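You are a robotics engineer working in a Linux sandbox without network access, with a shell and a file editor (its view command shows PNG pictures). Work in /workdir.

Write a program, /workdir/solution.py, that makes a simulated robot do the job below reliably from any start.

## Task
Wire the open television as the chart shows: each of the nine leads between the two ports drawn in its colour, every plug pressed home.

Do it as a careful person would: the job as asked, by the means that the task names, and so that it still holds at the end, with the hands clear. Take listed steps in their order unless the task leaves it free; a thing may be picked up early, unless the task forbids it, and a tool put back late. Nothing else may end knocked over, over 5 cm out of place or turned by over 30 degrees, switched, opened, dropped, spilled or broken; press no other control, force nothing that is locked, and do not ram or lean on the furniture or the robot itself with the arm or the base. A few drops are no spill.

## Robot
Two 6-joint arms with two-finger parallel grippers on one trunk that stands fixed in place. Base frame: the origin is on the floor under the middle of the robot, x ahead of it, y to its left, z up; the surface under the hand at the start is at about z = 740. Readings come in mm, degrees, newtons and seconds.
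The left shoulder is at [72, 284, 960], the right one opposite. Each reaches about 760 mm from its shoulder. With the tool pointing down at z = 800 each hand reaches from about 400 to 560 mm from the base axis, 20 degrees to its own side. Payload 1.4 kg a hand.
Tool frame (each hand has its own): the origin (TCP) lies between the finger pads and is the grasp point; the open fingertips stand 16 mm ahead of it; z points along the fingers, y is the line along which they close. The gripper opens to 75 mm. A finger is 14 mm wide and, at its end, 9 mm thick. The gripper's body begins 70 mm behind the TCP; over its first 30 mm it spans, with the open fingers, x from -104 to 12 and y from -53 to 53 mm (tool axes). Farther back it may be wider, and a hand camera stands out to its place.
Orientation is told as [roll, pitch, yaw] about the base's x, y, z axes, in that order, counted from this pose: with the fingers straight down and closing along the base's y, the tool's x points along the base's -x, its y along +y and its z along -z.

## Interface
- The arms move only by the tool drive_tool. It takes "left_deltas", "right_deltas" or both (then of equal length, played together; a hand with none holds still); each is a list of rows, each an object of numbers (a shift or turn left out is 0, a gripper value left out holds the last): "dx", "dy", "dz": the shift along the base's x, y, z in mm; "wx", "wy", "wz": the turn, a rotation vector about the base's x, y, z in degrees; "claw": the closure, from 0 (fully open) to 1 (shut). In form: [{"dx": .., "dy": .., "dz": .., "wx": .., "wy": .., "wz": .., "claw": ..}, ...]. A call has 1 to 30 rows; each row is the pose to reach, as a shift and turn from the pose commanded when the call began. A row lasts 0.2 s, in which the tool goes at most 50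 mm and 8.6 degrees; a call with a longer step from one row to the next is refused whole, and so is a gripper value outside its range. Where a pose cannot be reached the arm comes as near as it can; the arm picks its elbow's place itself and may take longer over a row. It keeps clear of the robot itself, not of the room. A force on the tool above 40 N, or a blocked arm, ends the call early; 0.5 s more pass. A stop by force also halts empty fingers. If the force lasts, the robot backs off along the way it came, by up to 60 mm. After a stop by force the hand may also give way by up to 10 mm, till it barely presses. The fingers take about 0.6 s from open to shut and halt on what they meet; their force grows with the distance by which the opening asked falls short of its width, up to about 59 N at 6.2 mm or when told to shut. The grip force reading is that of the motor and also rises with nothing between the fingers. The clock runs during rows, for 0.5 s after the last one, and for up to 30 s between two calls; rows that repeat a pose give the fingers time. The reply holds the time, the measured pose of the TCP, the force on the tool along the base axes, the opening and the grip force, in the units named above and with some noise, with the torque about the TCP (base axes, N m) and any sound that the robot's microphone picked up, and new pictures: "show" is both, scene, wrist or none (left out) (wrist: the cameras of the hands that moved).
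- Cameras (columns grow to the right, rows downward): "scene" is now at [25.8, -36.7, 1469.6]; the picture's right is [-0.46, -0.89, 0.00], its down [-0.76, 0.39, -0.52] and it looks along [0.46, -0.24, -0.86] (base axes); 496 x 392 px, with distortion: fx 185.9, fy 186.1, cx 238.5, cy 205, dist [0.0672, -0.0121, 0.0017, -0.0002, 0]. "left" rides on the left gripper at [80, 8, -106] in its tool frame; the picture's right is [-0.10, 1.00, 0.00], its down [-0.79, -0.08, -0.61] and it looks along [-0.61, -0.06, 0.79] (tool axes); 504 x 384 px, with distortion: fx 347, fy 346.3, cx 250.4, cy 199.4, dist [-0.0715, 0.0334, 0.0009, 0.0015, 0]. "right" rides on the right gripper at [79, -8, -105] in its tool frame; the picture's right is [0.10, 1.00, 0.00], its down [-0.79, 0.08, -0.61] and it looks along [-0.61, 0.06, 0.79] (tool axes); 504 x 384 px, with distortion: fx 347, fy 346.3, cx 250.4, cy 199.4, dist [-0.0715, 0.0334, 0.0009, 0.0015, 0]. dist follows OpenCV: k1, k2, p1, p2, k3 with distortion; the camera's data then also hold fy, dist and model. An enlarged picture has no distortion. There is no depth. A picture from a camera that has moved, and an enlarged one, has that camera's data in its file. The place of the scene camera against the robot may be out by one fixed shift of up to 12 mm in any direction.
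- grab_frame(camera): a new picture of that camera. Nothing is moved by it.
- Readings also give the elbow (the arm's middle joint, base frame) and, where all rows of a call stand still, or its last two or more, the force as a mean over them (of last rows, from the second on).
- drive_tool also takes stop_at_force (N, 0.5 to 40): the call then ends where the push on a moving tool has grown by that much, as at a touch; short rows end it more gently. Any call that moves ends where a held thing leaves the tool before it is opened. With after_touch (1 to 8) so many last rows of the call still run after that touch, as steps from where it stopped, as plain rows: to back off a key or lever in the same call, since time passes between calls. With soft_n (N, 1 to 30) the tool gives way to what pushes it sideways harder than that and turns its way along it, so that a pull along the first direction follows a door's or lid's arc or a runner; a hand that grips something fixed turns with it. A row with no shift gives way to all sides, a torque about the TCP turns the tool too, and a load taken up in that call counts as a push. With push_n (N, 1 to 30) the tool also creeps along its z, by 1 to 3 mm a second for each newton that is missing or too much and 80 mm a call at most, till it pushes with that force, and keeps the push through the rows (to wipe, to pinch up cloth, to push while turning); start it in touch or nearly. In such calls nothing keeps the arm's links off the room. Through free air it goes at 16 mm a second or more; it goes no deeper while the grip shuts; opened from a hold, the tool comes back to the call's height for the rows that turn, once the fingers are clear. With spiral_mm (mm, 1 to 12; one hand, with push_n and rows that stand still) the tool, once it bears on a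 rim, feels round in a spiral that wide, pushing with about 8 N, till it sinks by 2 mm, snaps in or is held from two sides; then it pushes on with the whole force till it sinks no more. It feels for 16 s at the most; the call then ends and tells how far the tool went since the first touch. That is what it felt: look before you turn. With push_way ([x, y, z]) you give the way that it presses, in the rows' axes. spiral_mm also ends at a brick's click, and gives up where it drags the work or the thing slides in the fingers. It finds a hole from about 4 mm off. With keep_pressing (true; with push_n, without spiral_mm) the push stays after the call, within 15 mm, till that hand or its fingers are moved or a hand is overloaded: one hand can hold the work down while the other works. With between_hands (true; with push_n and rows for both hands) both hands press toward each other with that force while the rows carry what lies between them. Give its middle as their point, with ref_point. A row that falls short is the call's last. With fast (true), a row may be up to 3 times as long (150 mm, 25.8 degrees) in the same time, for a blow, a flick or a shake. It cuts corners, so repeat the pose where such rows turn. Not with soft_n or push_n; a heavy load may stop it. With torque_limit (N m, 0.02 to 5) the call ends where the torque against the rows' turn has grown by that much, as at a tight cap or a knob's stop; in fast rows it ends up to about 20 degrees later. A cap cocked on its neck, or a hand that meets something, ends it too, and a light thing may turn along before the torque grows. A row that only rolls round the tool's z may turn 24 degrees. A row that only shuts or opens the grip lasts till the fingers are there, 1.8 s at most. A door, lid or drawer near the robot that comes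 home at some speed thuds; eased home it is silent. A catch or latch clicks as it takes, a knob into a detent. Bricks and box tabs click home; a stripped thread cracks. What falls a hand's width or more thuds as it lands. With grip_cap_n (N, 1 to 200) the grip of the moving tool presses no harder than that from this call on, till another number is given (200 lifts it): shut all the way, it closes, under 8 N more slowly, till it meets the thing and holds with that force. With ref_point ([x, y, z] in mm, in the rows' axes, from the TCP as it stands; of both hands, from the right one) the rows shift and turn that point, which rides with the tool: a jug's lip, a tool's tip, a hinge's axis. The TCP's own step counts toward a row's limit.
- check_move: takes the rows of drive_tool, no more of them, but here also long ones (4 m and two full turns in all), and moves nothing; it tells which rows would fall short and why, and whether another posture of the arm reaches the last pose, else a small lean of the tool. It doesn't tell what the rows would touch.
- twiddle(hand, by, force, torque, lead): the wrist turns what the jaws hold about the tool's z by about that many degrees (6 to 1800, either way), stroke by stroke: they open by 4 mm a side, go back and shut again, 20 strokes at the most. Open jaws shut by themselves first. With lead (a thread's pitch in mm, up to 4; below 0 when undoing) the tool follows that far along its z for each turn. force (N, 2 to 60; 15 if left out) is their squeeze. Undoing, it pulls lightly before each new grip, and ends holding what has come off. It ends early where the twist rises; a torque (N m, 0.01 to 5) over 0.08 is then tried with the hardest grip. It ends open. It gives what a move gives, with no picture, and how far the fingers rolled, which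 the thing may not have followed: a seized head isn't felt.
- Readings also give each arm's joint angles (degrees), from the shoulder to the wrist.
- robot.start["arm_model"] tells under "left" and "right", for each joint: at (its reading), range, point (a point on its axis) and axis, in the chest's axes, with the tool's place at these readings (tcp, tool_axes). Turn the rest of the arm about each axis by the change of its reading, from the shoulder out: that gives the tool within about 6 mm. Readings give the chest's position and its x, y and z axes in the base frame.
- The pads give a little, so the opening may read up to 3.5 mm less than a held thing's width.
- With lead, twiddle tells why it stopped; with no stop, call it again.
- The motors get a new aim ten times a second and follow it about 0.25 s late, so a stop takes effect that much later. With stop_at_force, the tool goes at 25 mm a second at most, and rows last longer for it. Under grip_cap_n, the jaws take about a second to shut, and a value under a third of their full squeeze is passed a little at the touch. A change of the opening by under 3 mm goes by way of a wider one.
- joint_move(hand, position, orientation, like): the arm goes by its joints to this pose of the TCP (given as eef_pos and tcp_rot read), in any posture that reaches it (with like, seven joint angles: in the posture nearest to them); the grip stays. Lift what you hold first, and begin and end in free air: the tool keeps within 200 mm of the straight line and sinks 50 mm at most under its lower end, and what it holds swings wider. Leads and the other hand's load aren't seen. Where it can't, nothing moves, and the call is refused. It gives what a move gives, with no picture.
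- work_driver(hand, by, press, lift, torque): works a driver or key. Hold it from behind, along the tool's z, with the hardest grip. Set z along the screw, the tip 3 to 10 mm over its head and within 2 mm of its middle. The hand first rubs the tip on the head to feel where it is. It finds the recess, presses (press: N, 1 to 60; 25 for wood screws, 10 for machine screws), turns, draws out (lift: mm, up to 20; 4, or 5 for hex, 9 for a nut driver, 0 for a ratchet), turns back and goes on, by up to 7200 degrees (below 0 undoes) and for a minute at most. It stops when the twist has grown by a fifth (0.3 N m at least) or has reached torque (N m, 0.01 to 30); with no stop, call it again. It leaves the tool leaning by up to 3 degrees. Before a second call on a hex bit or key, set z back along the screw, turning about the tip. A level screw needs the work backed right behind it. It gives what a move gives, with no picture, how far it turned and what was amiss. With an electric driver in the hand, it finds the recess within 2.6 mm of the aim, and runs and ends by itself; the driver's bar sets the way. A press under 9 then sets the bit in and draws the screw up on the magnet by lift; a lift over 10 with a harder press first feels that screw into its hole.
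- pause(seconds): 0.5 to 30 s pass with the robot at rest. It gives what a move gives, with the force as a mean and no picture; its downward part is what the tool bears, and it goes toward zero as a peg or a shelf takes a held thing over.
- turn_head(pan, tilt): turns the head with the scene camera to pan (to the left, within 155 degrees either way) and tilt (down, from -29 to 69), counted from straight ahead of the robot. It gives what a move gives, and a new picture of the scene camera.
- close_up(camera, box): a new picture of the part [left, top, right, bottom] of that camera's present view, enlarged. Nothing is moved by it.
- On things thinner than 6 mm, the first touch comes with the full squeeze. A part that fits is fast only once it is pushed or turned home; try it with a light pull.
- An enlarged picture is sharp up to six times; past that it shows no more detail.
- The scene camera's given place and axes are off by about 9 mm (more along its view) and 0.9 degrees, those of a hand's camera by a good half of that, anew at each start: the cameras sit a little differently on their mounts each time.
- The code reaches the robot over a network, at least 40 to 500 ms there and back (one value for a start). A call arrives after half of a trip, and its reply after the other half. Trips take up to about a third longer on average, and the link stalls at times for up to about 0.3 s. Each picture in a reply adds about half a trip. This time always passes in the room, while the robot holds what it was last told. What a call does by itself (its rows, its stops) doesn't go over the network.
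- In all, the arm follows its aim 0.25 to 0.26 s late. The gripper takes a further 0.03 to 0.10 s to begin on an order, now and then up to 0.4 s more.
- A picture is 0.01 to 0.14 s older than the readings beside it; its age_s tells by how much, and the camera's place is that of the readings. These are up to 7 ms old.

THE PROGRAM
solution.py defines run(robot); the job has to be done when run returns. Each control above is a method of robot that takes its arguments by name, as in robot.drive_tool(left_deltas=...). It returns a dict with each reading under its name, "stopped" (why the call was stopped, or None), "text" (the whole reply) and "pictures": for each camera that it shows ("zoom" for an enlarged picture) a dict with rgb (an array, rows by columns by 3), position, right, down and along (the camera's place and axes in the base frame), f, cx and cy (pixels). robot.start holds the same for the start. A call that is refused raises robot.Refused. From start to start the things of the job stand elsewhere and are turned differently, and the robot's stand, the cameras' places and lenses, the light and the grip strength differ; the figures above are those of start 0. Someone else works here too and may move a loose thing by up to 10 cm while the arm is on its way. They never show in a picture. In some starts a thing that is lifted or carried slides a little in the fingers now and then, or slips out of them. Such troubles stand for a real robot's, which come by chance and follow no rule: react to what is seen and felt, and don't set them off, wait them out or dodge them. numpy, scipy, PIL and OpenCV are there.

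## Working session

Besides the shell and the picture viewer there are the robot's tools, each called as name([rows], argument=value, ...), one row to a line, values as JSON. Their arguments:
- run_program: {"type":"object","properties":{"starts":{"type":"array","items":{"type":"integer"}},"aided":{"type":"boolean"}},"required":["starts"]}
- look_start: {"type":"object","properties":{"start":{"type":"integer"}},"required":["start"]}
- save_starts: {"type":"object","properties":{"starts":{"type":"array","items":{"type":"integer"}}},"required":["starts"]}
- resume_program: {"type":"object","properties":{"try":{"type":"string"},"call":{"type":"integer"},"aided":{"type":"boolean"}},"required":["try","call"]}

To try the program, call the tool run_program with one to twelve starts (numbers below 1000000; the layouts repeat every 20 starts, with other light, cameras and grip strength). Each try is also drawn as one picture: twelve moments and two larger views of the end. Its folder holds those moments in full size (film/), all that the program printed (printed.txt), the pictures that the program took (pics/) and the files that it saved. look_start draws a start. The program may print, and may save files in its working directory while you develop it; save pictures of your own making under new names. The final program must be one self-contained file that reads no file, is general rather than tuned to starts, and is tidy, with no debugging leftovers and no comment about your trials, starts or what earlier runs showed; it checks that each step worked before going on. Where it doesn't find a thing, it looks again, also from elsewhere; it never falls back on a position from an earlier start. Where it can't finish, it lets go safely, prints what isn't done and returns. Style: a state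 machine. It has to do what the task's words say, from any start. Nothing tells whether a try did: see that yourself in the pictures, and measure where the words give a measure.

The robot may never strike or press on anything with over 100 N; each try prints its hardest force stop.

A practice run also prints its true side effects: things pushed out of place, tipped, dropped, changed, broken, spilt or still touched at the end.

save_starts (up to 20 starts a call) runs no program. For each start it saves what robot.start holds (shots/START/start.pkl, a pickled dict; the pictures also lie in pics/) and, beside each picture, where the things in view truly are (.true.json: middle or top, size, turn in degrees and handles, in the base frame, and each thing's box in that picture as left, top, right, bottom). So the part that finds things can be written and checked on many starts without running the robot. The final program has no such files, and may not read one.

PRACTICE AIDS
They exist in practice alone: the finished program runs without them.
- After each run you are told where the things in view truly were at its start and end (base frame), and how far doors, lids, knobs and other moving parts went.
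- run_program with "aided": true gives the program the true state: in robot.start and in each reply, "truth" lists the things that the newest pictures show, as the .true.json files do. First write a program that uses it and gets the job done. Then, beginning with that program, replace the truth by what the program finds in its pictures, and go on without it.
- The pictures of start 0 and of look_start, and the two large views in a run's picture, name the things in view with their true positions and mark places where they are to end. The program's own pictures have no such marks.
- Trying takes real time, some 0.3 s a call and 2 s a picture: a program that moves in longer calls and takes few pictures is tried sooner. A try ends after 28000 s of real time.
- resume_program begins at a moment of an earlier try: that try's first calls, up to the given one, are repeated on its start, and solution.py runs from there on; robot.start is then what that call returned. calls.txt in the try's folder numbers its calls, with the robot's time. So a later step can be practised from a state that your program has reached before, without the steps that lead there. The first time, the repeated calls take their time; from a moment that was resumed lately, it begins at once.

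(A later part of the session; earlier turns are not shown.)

```bash
cd /workdir/dev; cat p6_work.py
```

```text
# ---------------------------------------------------------------- handling plugs
# The right hand holds a plug by its tongue, across the fingers; the left holds it by its body, along them.

PAD = np.array([0.0, 0.0, 12.5])  # where between the fingers a plug is held
GRIP_POINT = np.array([0.0, 0.0, -18.0])  # where on a plug the left hand holds it
BY_TONGUE = pose([1, 0, 7], ry(-97))
REAR = np.array([0.0, 0.0, -PLUG_LENGTH])
TIP_CORNERS = lattice([-7.3, 7.3], [0], [FINGERTIP])
SPOTS = np.array([(76, -72, CHASSIS[4]), (78, -28, BOARD_Z)])  # free places on the set, where a plug is stood on its tip
LIFT = [(205, 60), (175, 120), (120, 185), (70, 235), (60, 275)]  # distance and height of the cable's held end
ARCH = [(53, 197, 15), (75, 182, 15), (112, 150, 18), (138, 95, 30)]  # the same, and the cable's rise there
TAUT = (155, 60)  # the same, while its other end is plugged in
APPROACH = [(50, 24, 5), (22, 5, 2), (8, 3, 1), (0, 3, 1)]  # at what distance a plug is looked for, how wide and how deep
AIMS = [(0, 0), (0, 0), (1.3, 0), (-1.3, 0), (0, 0.9), (0, -0.9)]  # how far beside a slot's middle each try aims
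ON_RIM = -0.9  # the height at which a tip reads that is lightly pressed on a socket's rim
PRESS = 14.0
LIKED_ANGLE = 18
CARRY_HEIGHT = 90.0
FAR_SIDE = 310.0  # the hands keep on this side of the chart
DRAG_SAG = 14.0  # so far below the tray the fingers aim to slide it


def held_at(angle, grip=PAD):
    """A plug's pose in the left hand. At an angle of 0 it points along the fingers; above 0, toward the camera's side."""
    return pose(grip, ry(angle)) @ pose(-GRIP_POINT)


def angle_of(held):
    return np.degrees(np.arctan2(held[0, 2], held[2, 2]))


def upright(held, socket, height, lean=0):
    """The tool's pose that holds the plug straight down, but for a lean, with its tip so high over a socket."""
    return pose(mouth(socket) + height * UP, ry(lean) @ DOWN) @ inv(held)


def round_plug(plug, reach):
    return apply(plug, lattice([0], [-reach - 13, reach + 13], [-PLUG_LENGTH - reach, reach]))


def ray_to(pic, plug):
    """The direction in which the picture's camera sees a plug, in the plug's axes."""
    return unit(BODY - apply(inv(plug), pic.eye))


def land(arm, goal, point, tolerance):
    """Lowers the tool to a pose, anew if the joints' friction has led a point of it aside by more than the tolerance."""
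    for again in (True, True, False):
        arm.shake_to(goal, 4)
        miss = (apply(arm.tool(), point) - apply(goal, point)) * [1, 1, 0]
        log("   land", apply(arm.tool(), point) - apply(goal, point))
        if not again or (abs(miss[:2]) < tolerance).all():
            return
        arm.aim = pose(0.4 * miss @ arm.rig.base[:3, :3]) @ arm.aim
        arm.move(lifted(goal, 4))


def tongue_grasp(arm, plug):
    """The tool's pose for taking a lying plug by its tongue, with the fingertips on the floor."""
    def leant(lean):
        T = plug_pose(apply(plug, [0, 0, 0.3]), heading(plug[:3, 2]), lean) @ pose(-PAD)
        return lifted(T, plug[2, 3] - PLUG_THICKNESS / 2 - apply(T, TIP_CORNERS)[:, 2].min())

    return max(map(leant, range(0, -30, -5)), key=lambda T: min(arm.room(T), arm.room(lifted(T, 50)), 2))


def pick_up(arm, lead, plug):
    """Takes a lying plug by its tongue. Gives the pose in which it lay."""
    grasp = tongue_grasp(arm, plug)
    arm.move(arm.eased(lifted(grasp, 130)), lifted(grasp, 55), opening=60)
    for reach, levels, swing, height in ((36, (-8, 0, 8), 18, 18), (6, (0,), 6, 9), (3, (0,), 6, None)):
        pic = arm.look(round_plug(plug, reach))
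        shifts = lattice(span(reach, 1.5), span(reach, 1.5), levels)
        plug, share = fit_plug([pic], lead, turned(plug, BODY, rolls=span(swing, 6)), shifts, leeway((10, 10, 10), (3, 3, 3)))
        dbg_keep(arm, pic, "lying", lead, plug, share)
        if share < 0.4:
            raise Setback("its plug isn't where it was seen")
        plug = plug_pose(plug[:3, 3], heading(plug[:3, 2]), -90)
        grasp = tongue_grasp(arm, plug)
        if height:
            arm.settle(lifted(grasp, height), 1.2, 2, opening=lead.width + 5)
    land(arm, lifted(grasp, -2), PAD, 1.0)
    if abs(arm.grip(0) - (lead.width - 4.2)) > 1.5:
        raise Setback("the fingers missed its tongue")
    held = inv(arm.tool()) @ plug
    log("picked", held[:3, 3], angle_of(held))
    arm.held = pose([held[0, 3], 0, 12.0], ry(angle_of(held)))
    return plug


def trailing(arm, other, yaw, distance, height, rise=0, swing=0):
    """The tool's pose that holds its plug this far and high from a point, with the cable rising toward that point."""
    return plug_pose(other + rz(yaw) @ [distance, 0, height], yaw + swing, rise - 90) @ pose(-REAR) @ inv(arm.held)


def way_up(arm, plug, other):
    """The tool's poses that lift a lead by a plug without dragging it, till its plug at the other point hangs free."""
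    length = apply(plug, REAR) - other
    way = [trailing(arm, other, heading(length), min(distance, norm(length)), height) for distance, height in LIFT]
    return [arm.eased(T) for T in (lifted(arm.tool(), 20), *way)]


def spot_for(lead):
    """Where a lead's plug is stood: a white one doesn't show well on the bare chassis."""
    return SPOTS[int(lead.colour == "white")]


def over_spot(arm, spot, distance, height, rise):
    return max((trailing(arm, spot, yaw, distance, height, rise) for yaw in range(-90, -40, 5)), key=lambda T: min(arm.room(T), 2))


def stand_plug(arm, lead):
    """Lowers the hanging plug onto its spot and bends the cable aside in an arch, so that it stands on its tip."""
    spot = spot_for(lead)
    arm.move(arm.eased(over_spot(arm, spot, 53, 260, 15)), pace=25)
    arm.sight_set()
    measure_held(arm, lead, [view_held(arm)], 2, span(40, 8), 1.0)
    arm.settle(over_spot(arm, spot, 53, 225, 15), 2, 2)
    arm.move(*[over_spot(arm, spot, *step) for step in ARCH], pace=10)


def fit_loose(pic, lead, plug, reach, depth, floor=None):
    """Fits a plug that may be turned any way, within a reach and a depth of the pose given, or with its tip on a floor."""
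    sways = (span(10, 10), span(30, 10), span(30, 15)) if reach > 10 else ([0], span(10, 10), span(12, 12))
    shifts = lattice(span(reach, reach / 13), span(reach, reach / 13), span(2 * depth, 10) if floor is None else [0])
    spread = leeway((6, 6, 6), (4, 5, 6), ray_to(pic, plug), depth if floor is None else 1.0)
    if floor is None:
        return fit_plug([pic], lead, turned(plug, BODY, *sways), shifts @ pic.T[:3, :3].T, spread, (4, 4, 6))
    found, share = fit_plug([pic], lead, turned(plug, np.zeros(3), *sways), shifts, spread, (4, 4, 6))
    ray = found[:3, 3] - pic.eye
    return pose(ray * (floor + 0.3 - found[2, 3]) / ray[2]) @ found, share


def fit_fixed(pic, lead, plug, reach, depth):
    """Fits a plug that is held turned in a known way, within a reach and a depth of the pose given."""
    shifts = lattice(span(reach, reach / 13), span(reach, reach / 13), span(2 * depth, 10)) @ pic.T[:3, :3].T
    return fit_plug([pic], lead, [plug], shifts, leeway((6, 6, 6), (0.5, 0.5, 0.5), ray_to(pic, plug), depth, 4), shaded=True)


def close_in(arm, lead, plug, hold, stages, fit):
    """Goes through stages of the approach that ends with a plug at the pose `hold` in the tool. Gives its pose as seen.

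    One near look that doesn't agree with those before is passed over.
    """
    doubted = False
    for distance, reach, depth in stages:
        goal = backed(plug @ inv(hold), distance)
        if arm.room(goal) < -5:
            raise Setback("its plug is out of reach")
        arm.settle(goal, 1.5 if distance else 1.0, 2, 20 if distance else 5, opening=lead.width + 22)
        pic = arm.look(round_plug(plug, reach))
        found, share = fit(pic, lead, plug, reach, depth)
        dbg_keep(arm, pic, "close", lead, found, share, plug)
        if share > 0.4 if reach > 10 else share > 0.35 and norm(apply(found, BODY) - apply(plug, BODY)) < 2 * reach:
            plug = found
        elif reach > 10 or doubted:
            raise Setback("its plug isn't where it should be")
        else:
            doubted = True
    return plug


def standing_tilt(angle):
    """The tilt at which a standing plug leaves both hands room, if the left one is to hold it at this angle."""
    return min(-15, angle - 17)


def right_plug(left, right, lead, plug, angle, fit):
    """Looks at the standing plug and rights it by its cable, till the left hand can take it. Gives its pose."""
    place = plug[:3, 3]
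    for again in (True, True, False):
        plug = close_in(left, lead, plug, held_at(angle), APPROACH[:1], fit)
        wrong = np.degrees(np.arctan2(plug[1, 2], -plug[2, 2])) - standing_tilt(angle)
        log("   wrong", wrong)
        if abs(wrong) > (45 if again else 20) or abs(plug[0, 2]) > 0.35 or abs(plug[0, 3] - place[0]) > 22:
            raise Setback("its plug doesn't stand upright")
        if not again or abs(wrong) < 11:
            return plug
        pull = np.clip(-wrong / 0.85, -25, 25)
        right.move(pose(pull * unit((right.plug() - plug)[:3, 3] * [1, 1, 0])) @ right.tool(), pace=8)
        plug = nudge(np.array([0, 0, 0, 0.85 * pull, 0, 0]), plug[:3, 3]) @ plug


def take_body(arm, lead, plug, angle, stages, fit):
    plug = close_in(arm, lead, plug, held_at(angle), stages, fit)
    held = inv(arm.tool()) @ plug
    if abs(arm.grip(0) - (lead.width - 1.4)) > 1.2:
        raise Setback("the fingers missed its plug")
    arm.held = held_at(angle_of(held), apply(held, GRIP_POINT) * [1, 0, 1])


def take_tongue(arm, lead, plug):
    """Takes a plug from the other hand. Where the camera has misjudged its distance, the fingers shut on its body or on air."""
    plug = close_in(arm, lead, plug, BY_TONGUE, [(60, 36, 8), *APPROACH[1:]], fit_fixed)
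    for _ in range(4):
        held = inv(arm.tool()) @ plug
        excess = arm.grip(0) - (lead.width - 4.2)
        log("   tongue", excess)
        if abs(excess) < 1.2:
            arm.held = centred(held)
            return
        arm.grip(lead.width + 22)
        plug = arm.tool() @ pose((4.5 if excess > 0 else -6) * unit((held - arm.mount)[:3, 3])) @ inv(arm.tool()) @ plug
        arm.settle(plug @ inv(BY_TONGUE), 1.0, 2, 5)
    raise Setback("the fingers missed its tongue")


def centred(held):
    """A held plug's pose without what the fingers don't allow: a shift along their y, and turns about their x and z."""
    return pose(held[:3, 3] * [1, 0, 1], ry(angle_of(held)))


def view_held(arm):
    """An enlarged picture of the held plug, in the tool frame."""
    pic = arm.look(round_plug(arm.plug(), 8))
    pic.T = arm.mount
    return pic


def measure_held(arm, lead, pics, slide, angles, depth, play=3.0, least=0.35):
    """Fits the held plug to pictures in the tool frame; it may have slid and turned by so much. Gives how well it fits."""
    ray, guess = ray_to(pics[0], arm.held), centred(arm.held)
    across = guess[:3, :3] @ unit(np.cross(ray, [0, 1, 0]))
    shifts = np.array([a * across + [0, b, 0] for a in span(slide, 0.25) for b in span(1.0, 0.5)])
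    guesses, spread = turned(guess, apply(inv(guess), PAD), tilts=angles), leeway((2, 0.6, 2), (0.7, play, 0.7), ray, depth)
    held, share = fit_plug(pics, lead, guesses, shifts, spread, shaded=arm.name == "left")
    dbg_keep(arm, pics[-1], "held", lead, held, share, arm.held)
    if share > least:
        arm.held = held
    return share


def check_hold(arm, lead, pics):
    """Measures the held plug anew: near where it was, and farther off if it clearly fits better there."""
    share = measure_held(arm, lead, pics, 3, span(4, 4), 0.7)
    if share < 0.55:
        measure_held(arm, lead, pics, 7, span(28, 4), 1.0, least=max(share + 0.12, 0.5))


def sight_line(arm):
    """The direction in which the hand's camera sees the held plug's tip, in the plug's axes."""
    return -unit(apply(inv(arm.held), arm.mount[:3, 3]))


def sight_mouth(arm, lead, socket):
    """Corrects the readings and the held plug's pose by an enlarged picture of the plug over its slot."""
    pic = arm.look(np.vstack([mouth(socket) + lattice([-7, 7], [-13, 13], [0]), round_plug(arm.plug(), 3)]))
    in_hand = copy.deepcopy(pic)
    in_hand.T = arm.mount
    measure_held(arm, lead, [in_hand], 2.5, [0], 0.0, 0.3)
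    for part in plug_parts(lead.width):
        pic.hide(apply(arm.plug(), part), 5)
    edges, ray = slot_edges(SOCKETS[[socket]], 0.5), unit(mouth(socket) - pic.eye)
    shifts = lattice(span(5, 0.25), span(5, 0.25), [0]) @ pic.T[:3, :3].T
    shifts -= np.outer(shifts @ ray, ray)
    start = pose(shifts[score_shifts(pic, np.eye(4), edges, shifts, 6, 1.0).argmax()])
    T, share = fit_edges([pic], edges, start, leeway((3, 3, 3), (0, 0, 0), ray), (8, 5, 4), mouth(socket), floor=0.1)
    dbg_keep(arm, pic, "slot", lead, T, share, arm.plug(), socket)
    if share > 0.45:
        arm.correct(inv(T))
    return share > 0.45


def room_at(arm, held, socket, lean=0):
    """How well an arm that holds a plug like this can work at a socket."""
    seated = upright(held, socket, -TONGUE, lean)
    return min(map(arm.room, [upright(held, socket, 18, lean), seated, arm.pressing(seated, held[:3, 3], PRESS)]))


def best_lean(arm, socket):
    """The least lean of the held plug that lets the arm work at a socket."""
    if room_at(arm, arm.held, socket) >= 0:
        return 0
    return max(range(-12, 13), key=lambda lean: min(room_at(arm, arm.held, socket, lean), 0) - abs(lean) / 5)


def at_port(arm, socket, height):
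    return upright(arm.held, socket, height, best_lean(arm, socket))


def best_angle(arm, socket, liked):
    """The angle to hold a plug at for a socket, with some play to both sides."""
    def worth(angle):
        return min(3, *(room_at(arm, held_at(angle + play), socket) for play in (-5, 5))) - abs(angle - liked) / 15

    return max(range(-15, 46, 3), key=worth)


def press(arm, forces, resting):
    """Presses the held plug straight down from the pose in which it rests."""
    arm.move(*[arm.pressing(lifted(resting, -min(force / 2, TONGUE)), arm.held[:3, 3], force) for force in forces])
    log("   press", forces[-1], arm.plug()[2, 3], arm.rig.sounds["snap"])


def hover(arm, lead, socket, lean):
    """Holds the plug as low over its slot as leaves that in view, and corrects the readings there."""
    ray = sight_line(arm) @ ry(lean)
    height = np.clip(4.5 * ray[2] / abs(ray[0]), 4.5, 11)
    arm.settle(upright(arm.held, socket, height, lean), 0.8, 2)
    if not sight_mouth(arm, lead, socket):
        arm.settle(upright(arm.held, socket, height + 5, lean), 2, 1)
        arm.sight_set(near=True)
        sight_mouth(arm, lead, socket)
        arm.settle(upright(arm.held, socket, height, lean), 0.8, 2)


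def plug_in(arm, lead, socket):
    """Brings the held plug from over a socket home into it, which a snap tells.

    The camera judges the plug's distance only roughly. Where a light touch finds its tip at the wrong height,
    the plug is farther or nearer than it seemed, and so beside the slot.
    """
    sounds, misses = arm.rig.sounds, 0
    for _ in range(len(AIMS) + 3):
        snaps, lean = sounds["snap"], best_lean(arm, socket)
        log("   lean", lean, room_at(arm, arm.held, socket, lean))
        if misses == len(AIMS) or room_at(arm, arm.held, socket, lean) < -4 or angle_of(arm.held) < -24:
            break
        hover(arm, lead, socket, lean)
        land(arm, pose([*AIMS[misses], 0]) @ upright(arm.held, socket, -0.8, lean), arm.held[:3, 3], (0.9, 0.6))
        resting = arm.corrected(arm.aim)
        press(arm, [1, 2, 3, 3], resting)
        touched = arm.plug()[2, 3]
        if -3.6 < touched < 0.3:
            press(arm, [5, 7, 9, 11, PRESS, PRESS, PRESS], resting)
            if sounds["snap"] == snaps and arm.plug()[2, 3] < touched - 3.5:
                press(arm, [17, 20, 20, 20], resting)
            if sounds["snap"] == snaps:
                press(arm, [8, 3, 2], resting)
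        if sounds["snap"] > snaps:
            return
        log("   MISS touched", touched, "now", arm.plug()[:3, 3] - mouth(socket))
        dbg_look(arm, "miss", lead, socket)
        ray, risen = sight_line(arm), lifted(arm.tool(), 11)
        arm.held = arm.held @ pose(np.clip((touched - ON_RIM) / ray[2], -9, 6) * ray)
        misses += abs(touched - ON_RIM) < 1.2
        arm.move(risen, pace=10)
        check_hold(arm, lead, [view_held(arm)])
    raise Setback("its plug didn't go in")


def withdraw(arm, rise, distance=25, opening=17):
    """Opens the fingers by so much, draws them back where there is room for it, and lifts them."""
    arm.held = None
    arm.grip(min(arm.get("grip_width") + opening, OPENING))
    clear = max(backed(arm.tool(), distance), lifted(arm.tool(), 25), key=lambda T: min(arm.room(T), -2))
    try:
        arm.move(clear, arm.eased(lifted(clear, rise)), pace=20)
    except Setback:
        arm.aim = arm.read()
        arm.follow([lifted(arm.aim, height) for height in (10, 20)])


def let_go(arm):
    """Takes the load off a seated plug and lets go of it."""
    arm.held = None
    arm.wiggle([blend(arm.corrected(arm.aim), lifted(arm.tool(), -1), k) for k in (0.4, 0.7, 1, 1, 1)])
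    withdraw(arm, 100)


def beside(left, right, T, bearing):
    """The right tool's pose that keeps the cable taut from the left one's plug at the pose T.

    bearing: the heading from that plug, the cable's rise at the right hand, and its swing to the side.
    """
    return trailing(right, apply(T @ left.held, REAR) * [1, 1, 0], bearing[0], *TAUT, *bearing[1:])


def best_bearing(left, right, T, liked):
    """The bearing near the liked one at which the right hand has room beside the left one at the pose T."""
    choices = lattice(range(-115, -30, 15), range(0, 41, 10), range(-30, 31, 15))
    costs, best = abs(choices - liked) @ [0.03, 0.06, 0.04], (-np.inf, None)
    for cost, bearing in sorted(zip(costs, choices), key=lambda item: item[0]):
        if 4 - cost < best[0]:
            break
        tool = beside(left, right, T, bearing)
        room = min(4, right.room(tool), (apart(left.as_read(T), right.as_read(tool)) - 45) / 3, (FAR_SIDE - apply(tool, PALM)[:, 0].max()) / 5)
        if room - cost > best[0]:
            best = room - cost, bearing
    log("bearing", best[1], best[0])
    return best[1]


def ways_to(left, right, socket):
    """Both tools' poses that carry a lead over the others, till the left hand's plug is over a socket."""
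    start = lifted(left.tool(), CARRY_HEIGHT - left.plug()[2, 3])
    way = [left.eased(blend(start, at_port(left, socket, CARRY_HEIGHT), k)) for k in np.linspace(0, 1, 4)]
    first = np.array([heading(right.plug()[:3, 2]), 20, 0])
    last = best_bearing(left, right, at_port(left, socket, 0), np.array([-70, 20, 0]))
    bearings = [best_bearing(left, right, T, liked) for T, liked in zip(way, np.linspace(first, last, 4))] + [last]
    way.append(left.eased(at_port(left, socket, 25)))
    return {left: way, right: [beside(left, right, T, bearing) for T, bearing in zip(way, bearings)]}


def meeting(left, right, anchor, holds, attempt):
    """The pose at which the hands pass a plug, within a cable's reach of a point; another one at each attempt.

    holds: the plug's pose in the left and in the right hand.
    """
    liked = np.array([-60 + 15 * (0, -1, 1)[attempt % 3], -25, 0, 0, 100 + 20 * (attempt % 2), 95])
    choices = lattice(range(-90, 0, 15), range(-55, -10, 10), range(-30, 31, 15), range(-45, 46, 15), [100, 120, 140], [95, 120])
    choices = choices[norm(choices[:, 4:]) < 172]
    costs, best = abs(choices - liked) @ [0.025, 0.05, 0.1, 0.06, 0.03, 0.03], (-np.inf, None)
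    for cost, (yaw, tilt, roll, twist, distance, height) in sorted(zip(costs, choices), key=lambda item: item[0]):
        if 7 - cost < best[0]:
            break
        plug = pose(anchor + rz(yaw) @ [distance, 0, height], rz(yaw) @ rx(roll) @ ry(tilt) @ rz(twist) @ DOWN)
        tools = [plug @ inv(hold) for hold in holds]
        room = min(7, right.room(tools[1]), (min(map(lowest, tools)) - 5) / 3)
        if room - cost > best[0]:
            room = min(room, left.room(tools[0]), left.room(backed(tools[0], 50)), right.room(backed(tools[1], 50)) + 3)
            if room - cost > best[0]:
                best = room - cost, plug
                dbg_note((yaw, tilt, roll, twist, distance, height, room))
    log("meeting", dbg_note())
    return best[1]


def cable_offset(arm, lead, place):
    """How far to the left of a place, and along its x axis, the hand's camera sees a lead's cable lie."""
    across = span(60, 1)
    profile = Map(arm.look(), level_grid(place, span(30, 1), across)).like(lead.colour).mean(0)
    log("cable", across[profile.argmax()], profile.max())
    if profile.max() < 0.25:
        raise Setback("the hand doesn't see the leads on the tray")
    return across[profile.argmax()]


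def drag(arm, place, distance):
    """Sets the shut fingers down on the tray at a place and slides it along that place's x axis."""
    arm.settle(place @ pose((FINGERTIP + 15) * UP, DOWN), 2, 1, opening=0)
    for _ in range(6):
        sag = (arm.read() - arm.aim)[2, 3]
        if abs(sag - DRAG_SAG) < 1.5:
            break
        arm.shake_to(lifted(arm.corrected(arm.aim), sag - DRAG_SAG - (8 if sag < 2.5 else 0)), 5)
    way = np.sign(distance) * place[:3, 0]
    goal = arm.tool()[:3, 3] + (abs(distance) + 4) * way
    for step in range(10):
        missing = (goal - arm.tool()[:3, 3]) @ way
        log("   drag", missing, (arm.read() - arm.aim)[:3, 3], arm.get("force"))
        if missing < 2 or norm((arm.read() - arm.aim)[:3, 3]) > 80:
            break
        arm.move(pose((np.clip(missing, 7, 20) if step else 35) * way) @ arm.corrected(arm.aim), pace=5)
    arm.move(pose(arm.tool()[:3, 3] - DRAG_SAG * UP, place[:3, :3] @ DOWN), pace=8)
    arm.move(lifted(arm.tool(), 15), arm.eased(lifted(arm.tool(), 130)), pace=20)
```

```bash
cd /workdir/dev; cat p7_job.py
```

```text
# ---------------------------------------------------------------- the job

VIEWS = [(0, 60), (-20, 52), (20, 52)]  # the head's pan and tilt
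TRAY = np.array([(-130, -600, TRAY_Z), (340, -90, TRAY_Z)])  # corners between which the tray may stand
ON_SET = np.array([(-90, -280, TRAY_Z), (300, 240, TRAY_Z)])
BENCH = np.array([(-160, -680, TRAY_Z), (400, 340, TRAY_Z)])
TRAY_PULL = 46.0
PASSING = plug_pose([380, -60, 1120], -60, -55) @ pose(R=rz(30))  # in the base frame, where a loose lead changes hands
SHADE_BIAS = 1.5  # so much farther a plug seems in the other hand's shade
PATIENCE = 3  # so many setbacks with one lead, and the others come first
GIVE_UP = 8


class Job:
    """The state machine. Each state is a method that gives the next one; a setback leads to `recover`."""

    def __init__(self, robot):
        self.rig = Rig(robot)
        self.left, self.right = self.rig.left, self.rig.right
        self.leads, self.lead = [], None
        self.setbacks, self.failed = 0, None  # of the states that concern no single lead
        self.pops = 0  # so many of the pops heard are known to be of a certain plug
        self.tray, self.drawn, self.lay = TRAY, 0.0, {}
        self.chart = self.on_tray = self.plugs = self.way_up = None

    def run(self):
        state = self.survey
        while state is not None:
            log("STATE", state.__name__, self.lead and self.lead.colour, self.rig.reply["clock"])
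            try:
                if state != self.recover and any(arm.held is not None and not arm.holds() for arm in (self.left, self.right)):
                    raise Setback("a plug slipped out of the fingers")
                state = state()
            except Setback as setback:
                log("SETBACK", state.__name__, setback)
                dbg_over(self.rig)
                state = self.after(state, setback)
        self.report()

    def after(self, state, setback):
        """Counts a setback, and gives the state to go on with."""
        owner = self.lead or self
        owner.setbacks += 1
        if state != self.recover:
            self.failed = state
        if owner.setbacks > GIVE_UP + 2:
            print(f"Stopping: {setback}.")
            return None
        return self.recover

    def report(self):
        for lead in self.leads:
            if len(lead.seated) < 2:
                print(f"Not done: the {lead.colour} lead has {len(lead.seated)} of its 2 plugs in.")
        if not self.leads:
            print("Not done: no lead is wired.")
        elif all(len(lead.seated) == 2 for lead in self.leads):
            print("All leads are wired.")

    # ------------------------------------------------------------ looking

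    def views(self, first=0):
        """Parks the arms, turns the head to one view after another, and yields at each from which the set is found."""
        self.right.park()
        self.left.park()
        for pan, tilt in np.roll(VIEWS, -first, 0).tolist():
            self.rig.turn_head(pan, tilt)
            T, share = find_set(self.rig.camera)
            log("set", pan, show(T), share)
            if share > 0.4:
                self.rig.base = inv(T)
                yield

    def seek(self, leads, corners):
        """Yields for each of these leads that lies between two corners both ends' scores and poses."""
        pic = self.rig.look(lattice(*zip(*corners)))
        pic.hide(self.chart)
        self.rig.hide_arms(pic)
        if corners[1, 1] < 0:
            pic.hide(SET_CORNERS)
        bench = map_bench(pic, *corners)
        for lead in leads:
            score, ends = find_lead(pic, bench, lead)
            log("found", lead.colour, round(score, 2), [np.r_[own, plug[:3, 3], heading(plug[:3, 2])] for own, plug in ends])
            if score > 1.15:
                yield lead, ends

    def far_plugs(self):
        """The places of the far plugs of the coloured leads that lie on the tray, each with its x axis along the lead."""
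        for _ in self.views():
            for corners in (self.tray, TRAY):
                places = {}
                for lead, ends in self.seek([lead for lead in self.leads if lead.colour != "white"], corners):
                    near, far = sorted((apply(plug, BODY) for _, plug in ends), key=lambda body: body[0])
                    places[lead] = pose([*far[:2], TRAY_Z], rz(heading(far - near)))
                if len(places) > len(self.leads) / 2:
                    return places
        raise Setback("the leads aren't to be seen")

    def aim_right_hand(self):
        """Corrects the right hand's readings by a look at the set."""
        arm = self.right
        arm.move(arm.eased(pose([100, -150, 200], DOWN)), arm.eased(pose([80, -70, 150], DOWN)), opening=70)
        if not arm.sight_set():
            arm.move(arm.eased(pose([110, -10, 190], DOWN)))
            arm.sight_set()

    # ------------------------------------------------------------ before and after the wiring

    def survey(self):
        """Finds the set and reads the chart."""
        if not self.setbacks:
            self.left.move(pose([300, 250, 1000], DOWN))
        for _ in self.views():
            chart = find_chart(self.rig.look())
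            self.chart = apply(chart, SET_CORNERS * 1.2)
            pairs = read_chart(self.rig.look(self.chart), chart)
            if pairs:
                self.leads = [Lead(colour, sockets) for colour, sockets in pairs.items()]
                self.leads.sort(key=lambda lead: -mouth(lead.sockets[0]) @ [0.7, 1, 0])
                dbg_choose(self)
                return self.draw_tray
        raise Setback("the set or its chart isn't to be seen")

    def draw_tray(self):
        """Draws the tray nearer, so that the hand that takes the leads keeps clear of what stands behind it."""
        arm, plugs = self.right, self.far_plugs()
        self.lay = self.lay or plugs
        ends = np.array([plug[:3, 3] for plug in plugs.values()])
        self.tray = np.array([ends.min(0) - [300, 60, 0], np.minimum(ends.max(0) + [50, 60, 0], TRAY[1])])
        self.drawn = np.median([(inv(plugs[lead]) @ self.lay[lead])[0, 3] for lead in plugs if lead in self.lay])
        log("drawn", self.drawn)
        dbg_tray(self)
        if self.drawn > TRAY_PULL - 10 or self.setbacks > PATIENCE:
            return self.choose
        self.setbacks += self.on_tray is not None
        middle = ends.mean(0)
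        lead = min(plugs, key=lambda lead: norm(plugs[lead][:3, 3] - middle))
        pitch = min(norm((plugs[other] - plugs[lead])[:3, 3]) for other in plugs if other is not lead)
        place = plugs[lead] @ pose([-55, 0, 0])
        self.aim_right_hand()
        arm.move(*[arm.eased(place @ pose(height * UP, DOWN)) for height in (150, 75)])
        aside = cable_offset(arm, lead, place) + np.sign(apply(inv(place), middle)[1]) * pitch / 2
        drag(arm, place @ pose([0, aside, 0]), self.drawn - TRAY_PULL)
        self.on_tray = place @ pose([self.drawn - TRAY_PULL, aside, 0])
        return self.draw_tray

    def return_tray(self):
        """Slides the tray back."""
        arm = self.right
        if self.drawn > 20 and self.on_tray is not None and all(len(lead.seated) == 2 or dbg_skip(lead) for lead in self.leads):
            self.aim_right_hand()
            arm.move(arm.eased(self.on_tray @ pose(150 * UP, DOWN)))
            distance, self.drawn = self.drawn - 8, 0.0
            drag(arm, self.on_tray, distance)
        arm.park()
        dbg_over(self.rig)

    # ------------------------------------------------------------ one lead

    def choose(self):
        """Checks which plugs stand in their ports, and takes on the next lead."""
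        for _ in self.views():
            pic = self.rig.look(SET_CORNERS)
            pic.T = inv(locate_set(pic, np.eye(4), 0, leeway((5, 5, 4), (1, 1, 2)))[0]) @ pic.T
            dbg_stands(self, pic)
            seen = [(stands_in(pic, lead, socket), lead, socket) for lead in self.leads for socket in lead.seated]
            for rank, (share, lead, socket) in enumerate(sorted(seen, key=lambda item: item[0])):
                if share < (0.85 if rank < self.rig.sounds["pop"] - self.pops else 0.2):
                    log("SETBACK", "out", lead.colour, socket, share)
                    lead.seated.remove(socket)
            self.pops = self.rig.sounds["pop"]
            break
        waiting = [lead for lead in self.leads if len(lead.seated) < 2 and lead.setbacks < GIVE_UP]
        self.lead = min(waiting, key=lambda lead: lead.setbacks // PATIENCE, default=None)
        if self.lead is None:
            return self.return_tray
        return self.unplug if self.lead.seated else self.find

    def find(self):
        """Finds the lead, and the plug of it that the right hand reaches best."""
        arm = self.right
        for _ in self.views(self.lead.setbacks):
            for corners in (self.tray, TRAY, ON_SET, BENCH):
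                for _, ends in self.seek([self.lead], corners):
                    ends.sort(key=lambda end: (end[0] < 0.6, -arm.room(tongue_grasp(arm, end[1]))))
                    if ends[0][0] >= 0.6 and arm.room(tongue_grasp(arm, ends[0][1])) > -5:
                        self.plugs = [plug for _, plug in ends]
                        return self.pick
        raise Setback("it isn't to be seen")

    def pick(self):
        """The right hand takes one plug by its tongue and lifts the lead."""
        arm, (plug, other) = self.right, self.plugs
        self.aim_right_hand()
        chord = apply(plug, BODY) - apply(other, BODY)
        if norm(chord) > CABLE + 5:
            plug = plug_pose(apply(plug, BODY), heading(chord), -90) @ pose(-BODY)
        plug = pick_up(arm, self.lead, plug)
        self.way_up = [arm.tool(), *way_up(arm, plug, apply(plug, BODY) - chord + BODY[2] * unit(chord))]
        arm.move(*self.way_up[1:], pace=25)
        return self.stand

    def stand(self):
        stand_plug(self.right, self.lead)
        dbg_truth(self.rig, self.lead, "standing")
        return self.take

    def come_over(self, goal):
        """Brings the open left hand from high above to 55 mm behind a pose, and corrects it by looks at the set."""
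        arm = self.left
        aside = [30, np.clip(60 - goal[1, 3], 0, 110), 130]
        arm.move(arm.eased(pose([40, 200, 200], DOWN)), arm.eased(pose(aside) @ goal), opening=50)
        seen = arm.sight_set()
        arm.move(arm.eased(lifted(backed(goal, 55), 50)), arm.eased(backed(goal, 55)), pace=25)
        if not arm.sight_set(near=seen) and not seen:
            raise Setback("the left hand doesn't see the set")

    def take(self):
        """The left hand takes the standing plug by its body."""
        left, lead, spot = self.left, self.lead, spot_for(self.lead)
        angle, fit = best_angle(left, lead.free, LIKED_ANGLE), partial(fit_loose, floor=spot[2])
        plug = plug_pose(spot - [10, -3, 0], -90, standing_tilt(angle) + 3)
        log("angle", angle)
        self.come_over(plug @ inv(held_at(angle)))
        take_body(left, lead, right_plug(left, self.right, lead, plug, angle, fit), angle, APPROACH[1:], fit)
        return self.carry

    def carry(self):
        """Both hands draw back from under the wired leads, and carry this one over them to its first port."""
        left, right, lead = self.left, self.right, self.lead
        views = [view_held(left)]
        for way in ([0, 0, 15], [-20, -60, 10]):
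            self.rig.move({arm: [arm.eased(pose(way) @ arm.tool())] for arm in (left, right)}, 15)
        check_hold(left, lead, [*views, view_held(left)])
        self.rig.move(ways_to(left, right, lead.free), 20)
        return self.insert

    def insert(self):
        """The left hand presses its plug home and lets go."""
        arm, lead, socket = self.left, self.lead, self.lead.free
        views = [view_held(arm)]
        for height in (17, 10):
            arm.settle(arm.eased(at_port(arm, socket, height)), 2, 1)
            arm.sight_set(near=height < 15)
        check_hold(arm, lead, [*views, view_held(arm)])
        plug_in(arm, lead, socket)
        lead.seated.append(socket)
        log("SEATED", lead.colour, socket)
        let_go(arm)
        return self.hand_over if self.right.holds() else self.choose

    def hand_over(self):
        """The left hand takes hold of the plug that the right hand has kept."""
        left, right, lead = self.left, self.right, self.lead
        hold = held_at(best_angle(left, lead.free, LIKED_ANGLE + 3))
        measure_held(right, lead, [view_held(right)], 2, span(24, 8), 1.0)
        plug = meeting(left, right, mouth(lead.seated[0]), (hold, right.held), lead.setbacks)
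        left.move(left.eased(lifted(backed(plug @ inv(hold), 100), 20)), opening=60)
        right.move(plug @ inv(right.held), pace=15)
        right.settle(plug @ inv(right.held), 3, 1)
        right.sight_set()
        take_body(left, lead, right.plug(), angle_of(hold), APPROACH, fit_fixed)
        left.held = left.held @ pose(-SHADE_BIAS * sight_line(left))
        check_hold(left, lead, [view_held(left)])
        return self.carry_on

    def carry_on(self):
        """The right hand lets go, and the left one carries the plug to the lead's second port."""
        left, right = self.left, self.right
        right.grip(40)
        right.held = None
        right.move(backed(right.tool(), 30), right.eased(lifted(backed(right.tool(), 90), 30)), pace=15)
        right.park()
        end = at_port(left, self.lead.free, 25)
        left.move(*[left.eased(T) for T in (blend(left.tool(), lifted(end, 45), 0.5), lifted(end, 45), end)], pace=20)
        return self.insert

    # ------------------------------------------------------------ after a setback

    def recover(self):
        """Draws back each hand that holds nothing, and goes on from what is still held."""
        left, right, lead = self.left, self.right, self.lead
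        for arm in (left, right):
            if not arm.holds():
                arm.held = None
                if not arm.parked():
                    withdraw(arm, *((120, 25, 17) if arm.tool()[2, 3] < 150 else (0, 70, 50)))
                arm.aim = arm.read()
        if lead is None:
            return self.failed
        if lead.setbacks >= GIVE_UP or len(lead.seated) == 2:
            return self.give_up
        if left.holds() and right.holds() != bool(lead.seated) and self.failed in (self.carry, self.carry_on):
            return self.failed
        return self.resume if right.holds() else self.give if left.holds() else self.choose

    def resume(self):
        """Goes on with the lead in the right hand alone."""
        left, right = self.left, self.right
        if left.holds():
            withdraw(left, 100)
        if self.lead.seated:
            return self.hand_over
        if self.failed == self.take and self.lead.setbacks == 1:
            return self.take
        left.park()
        right.move(right.eased(lifted(right.tool(), max(290 - right.tool()[2, 3], 0))), pace=20)
        return self.stand

    def unplug(self):
        dbg_over(self.rig)
        self.lead.setbacks = 99
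        return self.choose

    def give(self):
        """Passes the left hand's plug to the right hand."""
        left, right, lead = self.left, self.right, self.lead
        left.move(left.eased(lifted(left.tool(), (70 if lead.seated else 240) - left.plug()[2, 3])), pace=10)
        check_hold(left, lead, [view_held(left)])
        if lead.seated:
            plug = meeting(left, right, mouth(lead.seated[0]), (left.held, BY_TONGUE), lead.setbacks)
        else:
            plug = self.rig.base @ PASSING
        left.settle(plug @ inv(left.held), 2, 1)
        right.move(right.eased(pose([100, -260, 220], DOWN)), right.eased(backed(plug @ inv(BY_TONGUE), 90)), opening=60)
        if lead.seated:
            right.sight_set()
        dbg_hang(left, right, lead, "give")
        take_tongue(right, lead, left.plug())
        withdraw(left, 30, 90, 30)
        return self.resume

    def give_up(self):
        """Lays the lead down, where it lay if it can, and lets go of it."""
        left, right, lead = self.left, self.right, self.lead
        if left.holds():
            withdraw(left, 120)
        if right.holds():
            if not lead.seated and self.way_up:
                right.move(right.eased(lifted(right.tool(), 290 - right.tool()[2, 3])), *self.way_up[::-1], pace=20)
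            withdraw(right, 120)
        return self.choose


def run(robot):
    Job(robot).run()
```

```bash
cd /workdir/dev; cat p2_tv.py p4_hand.py
```

```text
# ---------------------------------------------------------------- the television
# The set's frame: x away from its speakers' edge, y along that edge, z = 0 at the ports' tops.

BOARD_Z = -11.5
GREEN, AMBER, BLUE = (-0.45, 0.75, -0.3), (0.55, 0.15, -0.7), (-0.55, -0.15, 0.7)
BLACK, WHITE = (-0.33, -0.33, -0.33), (0.33, 0.33, 0.33)
BOARDS = [  # x from, x to, y from, y to, z, colour against the chassis
    (54.2, 184.2, -54, 116, BOARD_Z, GREEN),
    (54, 184.5, 155.8, 306, BOARD_Z, AMBER),
    (201, 229.5, 222.6, 279, BOARD_Z, WHITE),
    (200.5, 230.5, 56, 186, BOARD_Z, GREEN),
    (201.5, 230.3, -69, -19, BOARD_Z, BLUE),
    (92, 176.4, -94, -70, BOARD_Z, AMBER),
    (-17, 9, 62, 114, BOARD_Z, GREEN),
    (-19.2, 19.2, -88.2, 16, -13.5, BLACK),
    (-19.2, 19.2, 153.8, 258, -13.5, BLACK),
    (-16.3, 16.3, 268.5, 324.5, -13.5, BLACK),
]
SOCKETS = np.array([  # x, y and the width of the plug that fits
    (0, 0, 11), (-4, 80, 11), (0, 170, 11), (0, 286, 14), (70, 6, 11), (70, 52, 11),
    (70, 98, 11), (70, 284, 14), (104, -36, 14), (124, 98, 18), (124, 174, 18), (152, -82, 14),
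    (168, -6, 14), (168, 58, 18), (166, 284, 11), (215, -50, 14), (215, 128, 18), (215, 244, 11),
], float)
SLOT_DEPTH, SLOT_PLAY = 5.6, 2.4  # a slot's size along x; how much narrower than its plug's body it is


def board_edges():
    edges = Edges()
    for *outline, colour in BOARDS:
        edges.rectangle(*outline, colour, gap=7, trim=3)
    return edges.done()


def slot_edges(sockets, gap=2.5):
    edges = Edges()
    for x, y, width in sockets:
        a, b = SLOT_DEPTH / 2 + 0.25, (width - SLOT_PLAY) / 2 + 0.25
        edges.rectangle(x - a, x + a, y - b, y + b, 0, BLACK, gap, trim=0.8)
    return edges.done()


SET_MIDDLE = np.array([105, 116, BOARD_Z])
SET_CORNERS = lattice([-35, 245], [-108, 340], [-49, 0])
BOARD_EDGES = board_edges()
SET_EDGES = np.vstack([BOARD_EDGES, slot_edges(SOCKETS)])


def search_set(pic, T, reach, yaws, cell=2.0):
    """Slides and turns the set in its own plane to where the boards' colours fit best. Gives the score and the pose."""
    low, high = np.array([-25.0, -100.0]), np.array([237.0, 330.0])
    shape = tuple(((high - low) / cell).astype(int))
    model = np.zeros((*shape, 3), np.float32)
    for x0, x1, y0, y1, _, colour in BOARDS:
        (i0, j0), (i1, j1) = np.round((np.array([[x0, y0], [x1, y1]]) - low) / cell).astype(int)
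        model[i0:i1, j0:j1] = colour

    def detail(image):
        return cv2.GaussianBlur(image, (0, 0), 1) - cv2.GaussianBlur(image, (0, 0), 5)

    model, pad = detail(model), int(reach / cell)
    i, j = np.meshgrid(np.arange(-pad, shape[0] + pad), np.arange(-pad, shape[1] + pad), indexing="ij")
    grid = np.dstack([low[0] + (i + 0.5) * cell, low[1] + (j + 0.5) * cell, np.full(i.shape, BOARD_Z)])
    best = -np.inf, T
    for yaw in yaws:
        turned = T @ nudge(np.array([0, 0, 0, 0, 0, yaw], float), SET_MIDDLE)
        uv = pic.project(apply(turned, grid))
        seen = pic.shows(uv).astype(np.uint8)
        flat = np.clip(detail(sample(pic.log, uv)), -0.2, 0.2) * cv2.erode(seen, np.ones((5, 5), np.uint8))[..., None]
        score = cv2.matchTemplate(flat, model, cv2.TM_CCORR)
        a, b = np.unravel_index(score.argmax(), score.shape)
        if score[a, b] > best[0]:
            best = score[a, b], turned @ pose([(a - pad) * cell, (b - pad) * cell, 0])
    return best


def locate_set(pic, T, reach, spread):
    """The set's pose from one picture and a guess T, with the share of its edges that fit."""
    start = search_set(pic, T, reach, span(6, 3))[1] if reach else T
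    about = pic.on_plane(pic.c * [1, 0.7], start, 0)[0]
    rough = fit_edges([pic], BOARD_EDGES, start, spread, (12, 8, 5), about)[0]
    return fit_edges([pic], SET_EDGES, rough, spread, (4, 3, 2), about, prior=start)


def find_set(pic):
    """The set's pose in the base frame from a wide picture of the table, with the share of its edges that fit."""
    tries = [search_set(pic, pose([300, 200 * k, 789], rz(45 * k)), 300, span(20, 5), 5.0) for k in (-1, 0, 1)]
    return locate_set(pic, max(tries, key=lambda found: found[0])[1], 0, leeway((20, 20, 4), (1, 1, 5)))


def find_chart(pic):
    """Where the chart's drawing would hang if it were as large as the set, from a wide picture in the set's frame."""
    pic.hide(SET_CORNERS)
    tries = []
    for distance, yaw in lattice(850 * 1.07 ** np.arange(6), [-12, 0, 12]):
        middle = pic.eye + distance * unit(np.array([450, -50, 80]) - pic.eye)
        tries.append(search_set(pic, pose(middle, rz(yaw) @ ry(-60)) @ pose(-SET_MIDDLE), 400, [0], 5.0))
    return max(tries, key=lambda found: found[0])[1]


def read_chart(pic, T):
    """The two sockets of each colour from an enlarged picture of the chart near the pose T, or None."""
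    edges = BOARD_EDGES.copy()
    edges[:, 2] = BOARD_Z
    T, share = fit_edges([pic], edges, T, leeway((30, 30, 80), (12, 12, 8)), (14, 10, 7, 5, 3, 3), SET_MIDDLE)
    spots = np.c_[SOCKETS[:, :2], np.full(len(SOCKETS), BOARD_Z)]
    uv = pic.project(apply(T, spots[:, None] + lattice(span(2, 1), span(3, 1), [0])))
    grey = sample(pic.log, pic.project(apply(T, lattice([36], np.arange(-80, 320, 10), [BOARD_Z]))))
    seen = np.median(sample(pic.log, uv), 1) - chroma(np.median(grey, 0))
    names = list(COLOURS) * 2
    cost = np.array([unlikeness(seen, name) for name in names])
    order = linear_sum_assignment(cost)[1]
    pairs = {name: (order[k], order[k + len(COLOURS)]) for k, name in enumerate(COLOURS)}
    log("chart", share, cost[np.arange(len(names)), order].max())
    if share > 0.6 and pic.inside(uv).all() and all(SOCKETS[a, 2] == SOCKETS[b, 2] for a, b in pairs.values()):
        return pairs
    return None


CHASSIS = (-27, 237, -100, 332, -18)  # x from, x to, y from, y to, top
TRAY_Z = -44.0
PARTS = np.array([  # what stands up from the boards
    (100, 136, 16, 48, 1), (163, 177, 197, 238, 3), (100, 136, 212, 243, 3), (109, 131, 273, 295, -3),
    (64, 76, 173, 212, 3), (65, 77, 231, 253, -2), (135, 161, -50, -30, -4),
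] + [(x - 6.5, x + 6.5, y - w / 2 - 1, y + w / 2 + 1, 0) for x, y, w in SOCKETS])
FLOORS = np.array([CHASSIS] + [board[:5] for board in BOARDS])


def top_of(boxes, points, margin=0.0):
    """The height of the highest box under each point."""
    x, y = np.asarray(points)[..., 0, None], np.asarray(points)[..., 1, None]
    over = (x > boxes[:, 0] - margin) & (x < boxes[:, 1] + margin) & (y > boxes[:, 2] - margin) & (y < boxes[:, 3] + margin)
    return np.where(over, boxes[:, 4], TRAY_Z).max(-1)


def mouth(socket):
    return SOCKETS[socket] * [1, 1, 0]


# ---------------------------------------------------------------- the hand and the arm's reach

DOWN = np.diag([-1.0, 1.0, -1.0])  # the tool's axes with the fingers straight down
SIDES = {"left": 1, "right": -1}
OPENING = 75.0
FINGERTIP = 16.0
FINGER = np.array([  # the corners of a finger as it shows, in the tool frame, y counted from its inner face
    (6.75, 0, 13.2), (6.75, 2.25, 13.2), (7.2, 6.7, -13.7), (7.9, 21.4, -50.6), (-7.3, 0, 13.2), (-44.3, 0, -38.1),
    (-7.3, 2.25, 13.2), (6.4, 23, -60), (6.4, 0, -60), (-60, 0, -60), (-60, 10, -60), (7.2, 0, -13.7),
])
PALM = lattice([-104, 14], [-62, 62], [-100, -60])
HAND_BALLS = np.array([(0, 0, 8, 8), (81, 8, -117, 24), (-3, 48, -42, 20), (-3, -48, -42, 20), (-71, 0, -54, 62)], float)
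PLATE_MIDDLE, PLATE_HALF = np.array([50, 0, 830]), np.array([110, 432, 20])
JOINT_LOW = np.array([-148, -88, 13.8, -88, 2, -118.0])
JOINT_HIGH = np.array([173, 118, 175, 88, 178, 118.0])


def finger(side, opening):
    return (FINGER + [0, opening / 2, 0]) * [1, side, 1]


def finger_edges(opening):
    edges = Edges()
    for side in (-1, 1):
        tip, outer, knee, shoulder, back, rear = finger(side, opening)[:6]
        edges.line(outer, knee, (0, side, 0), BLACK, 3, 1.5)
        edges.line(knee, knee + 0.75 * (shoulder - knee), (0, side, 0), BLACK, 4, 3)
        edges.line(tip, outer, (1, 0, 1), BLACK, 0.55)
        edges.line(back, back + 0.6 * (rear - back), (0, -side, 0), BLACK, 5, 2)
    return edges.done()


def find_mount(pic, tool, opening):
    """The hand camera's pose in the tool frame, from where the open fingers show in its picture."""
    edges = finger_edges(opening)
    shifts = lattice(span(16, 1), span(10, 1), span(17, 1))
    best = shifts[score_shifts(pic, tool, edges, shifts @ tool[:3, :3].T, 1.5).argmax()]
    T, share = fit_edges([pic], edges, tool @ pose(best), leeway((4, 4, 4), (0.4, 0.4, 0.4)), (3, 2, 2), edges[:, :3].mean(0))
    return inv(T) @ pic.T, share


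def joints_for(hand, T):
    """The six joint angles that give the tool this pose in the base frame, or None."""
    s, R = SIDES[hand], T[:3, :3]
    wrist = T[:3, 3] - 166.3 * R[:, 2] - 44 * R[:, 0] - [60, 300 * s, 960]
    yaw = heading(wrist)
    z = rz(-yaw) @ R[:, 2]
    pitch, lean = np.degrees(np.arctan2(-z[0], -z[2])), np.degrees(np.arcsin(np.clip(z[1], -1, 1)))
    roll = heading((rx(-lean) @ ry(-pitch) @ rz(-yaw) @ R @ DOWN)[:, 0])
    joint = rz(-yaw) @ wrist + ry(pitch) @ [0, 0, 74] - [20, 0, 0]
    upper, fore = 264, np.hypot(245, 60)
    cosine = (joint @ joint - upper ** 2 - fore ** 2) / (2 * upper * fore)
    if abs(cosine) > 1:
        return None
    bend = np.arccos(cosine)
    shoulder = np.degrees(np.arctan2(joint[0], joint[2]) - np.arctan2(fore * np.sin(bend), upper + fore * cosine))
    elbow = np.degrees(bend + np.arctan2(60, 245))
    return np.array([-s * yaw, shoulder, elbow, pitch - shoulder - elbow + 180, 90 + s * lean, s * roll])


def joint_margin(hand, T):
    """How many degrees the joint nearest to its end has left at this pose."""
    q = joints_for(hand, T)
    return -90.0 if q is None else float(np.minimum(q - JOINT_LOW, JOINT_HIGH - q).min())


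def pose_at(hand, q):
    """The tool's pose in the base frame at these joint angles."""
    s = SIDES[hand]
    yaw, pitch = rz(-s * q[0]), ry(q[1] + q[2] + q[3] - 180)
    R = yaw @ pitch @ rx(s * (q[4] - 90)) @ rz(s * q[5]) @ DOWN
    wrist = [20, 0, 0] + ry(q[1]) @ ([0, 0, 264] + ry(q[2]) @ [-60, 0, 245]) - pitch @ [0, 0, 74]
    return pose(yaw @ wrist + [60, 300 * s, 960] + 166.3 * R[:, 2] + 44 * R[:, 0], R)


def clearance(hand, T):
    """How far the hand keeps from the robot's own base plate and from the foot of its arm."""
    centres = apply(T, HAND_BALLS[:, :3] * [1, SIDES[hand], 1])
    plate = norm(np.maximum(abs(centres - PLATE_MIDDLE) - PLATE_HALF, 0))
    foot = np.hypot(np.maximum(norm(abs(centres[:, :2] - [60, 0]) - [0, 300]) - 58, 0), np.maximum(centres[:, 2] - 1000, 0))
    return float((np.minimum(plate, foot) - HAND_BALLS[:, 3]).min())


def lowest(T):
    """The height of the lowest part of the hand at this pose, apart from the fingers."""
    return min(apply(T, PALM)[:, 2].min(), apply(T, HAND_BALLS[1, :3])[2] - HAND_BALLS[1, 3])


def limbs(hand, T):
    """Balls (place and radius) that cover the hand and the arm at this pose in the base frame, all but the fingertips."""
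    s, q = SIDES[hand], joints_for(hand, T)
    balls = [np.c_[apply(T, HAND_BALLS[1:, :3] * [1, s, 1]), HAND_BALLS[1:, 3]]]
    if q is not None:
        frame = pose([60, 300 * s, 960], rz(-s * q[0]))
        elbow = [20, 0, 0] + ry(q[1]) @ [0, 0, 264]
        joint = elbow + ry(q[1] + q[2]) @ [-60, 0, 245]
        chain = [*apply(frame, [[20, 0, 0], elbow, joint]), apply(T, [-44, 0, -166]), apply(T, [-44, 0, -100])]
        balls += [np.c_[np.linspace(a, b, int(norm(b - a) / 45) + 2), np.full(int(norm(b - a) / 45) + 2, 48)] for a, b in zip(chain, chain[1:])]
    return np.vstack(balls)


def apart(left, right):
    """How far the two arms keep from each other at these poses in the base frame."""
    a, b = limbs("left", left), limbs("right", right)
    return float((norm(a[:, None, :3] - b[:, :3]) - a[:, None, 3] - b[:, 3]).min())
```

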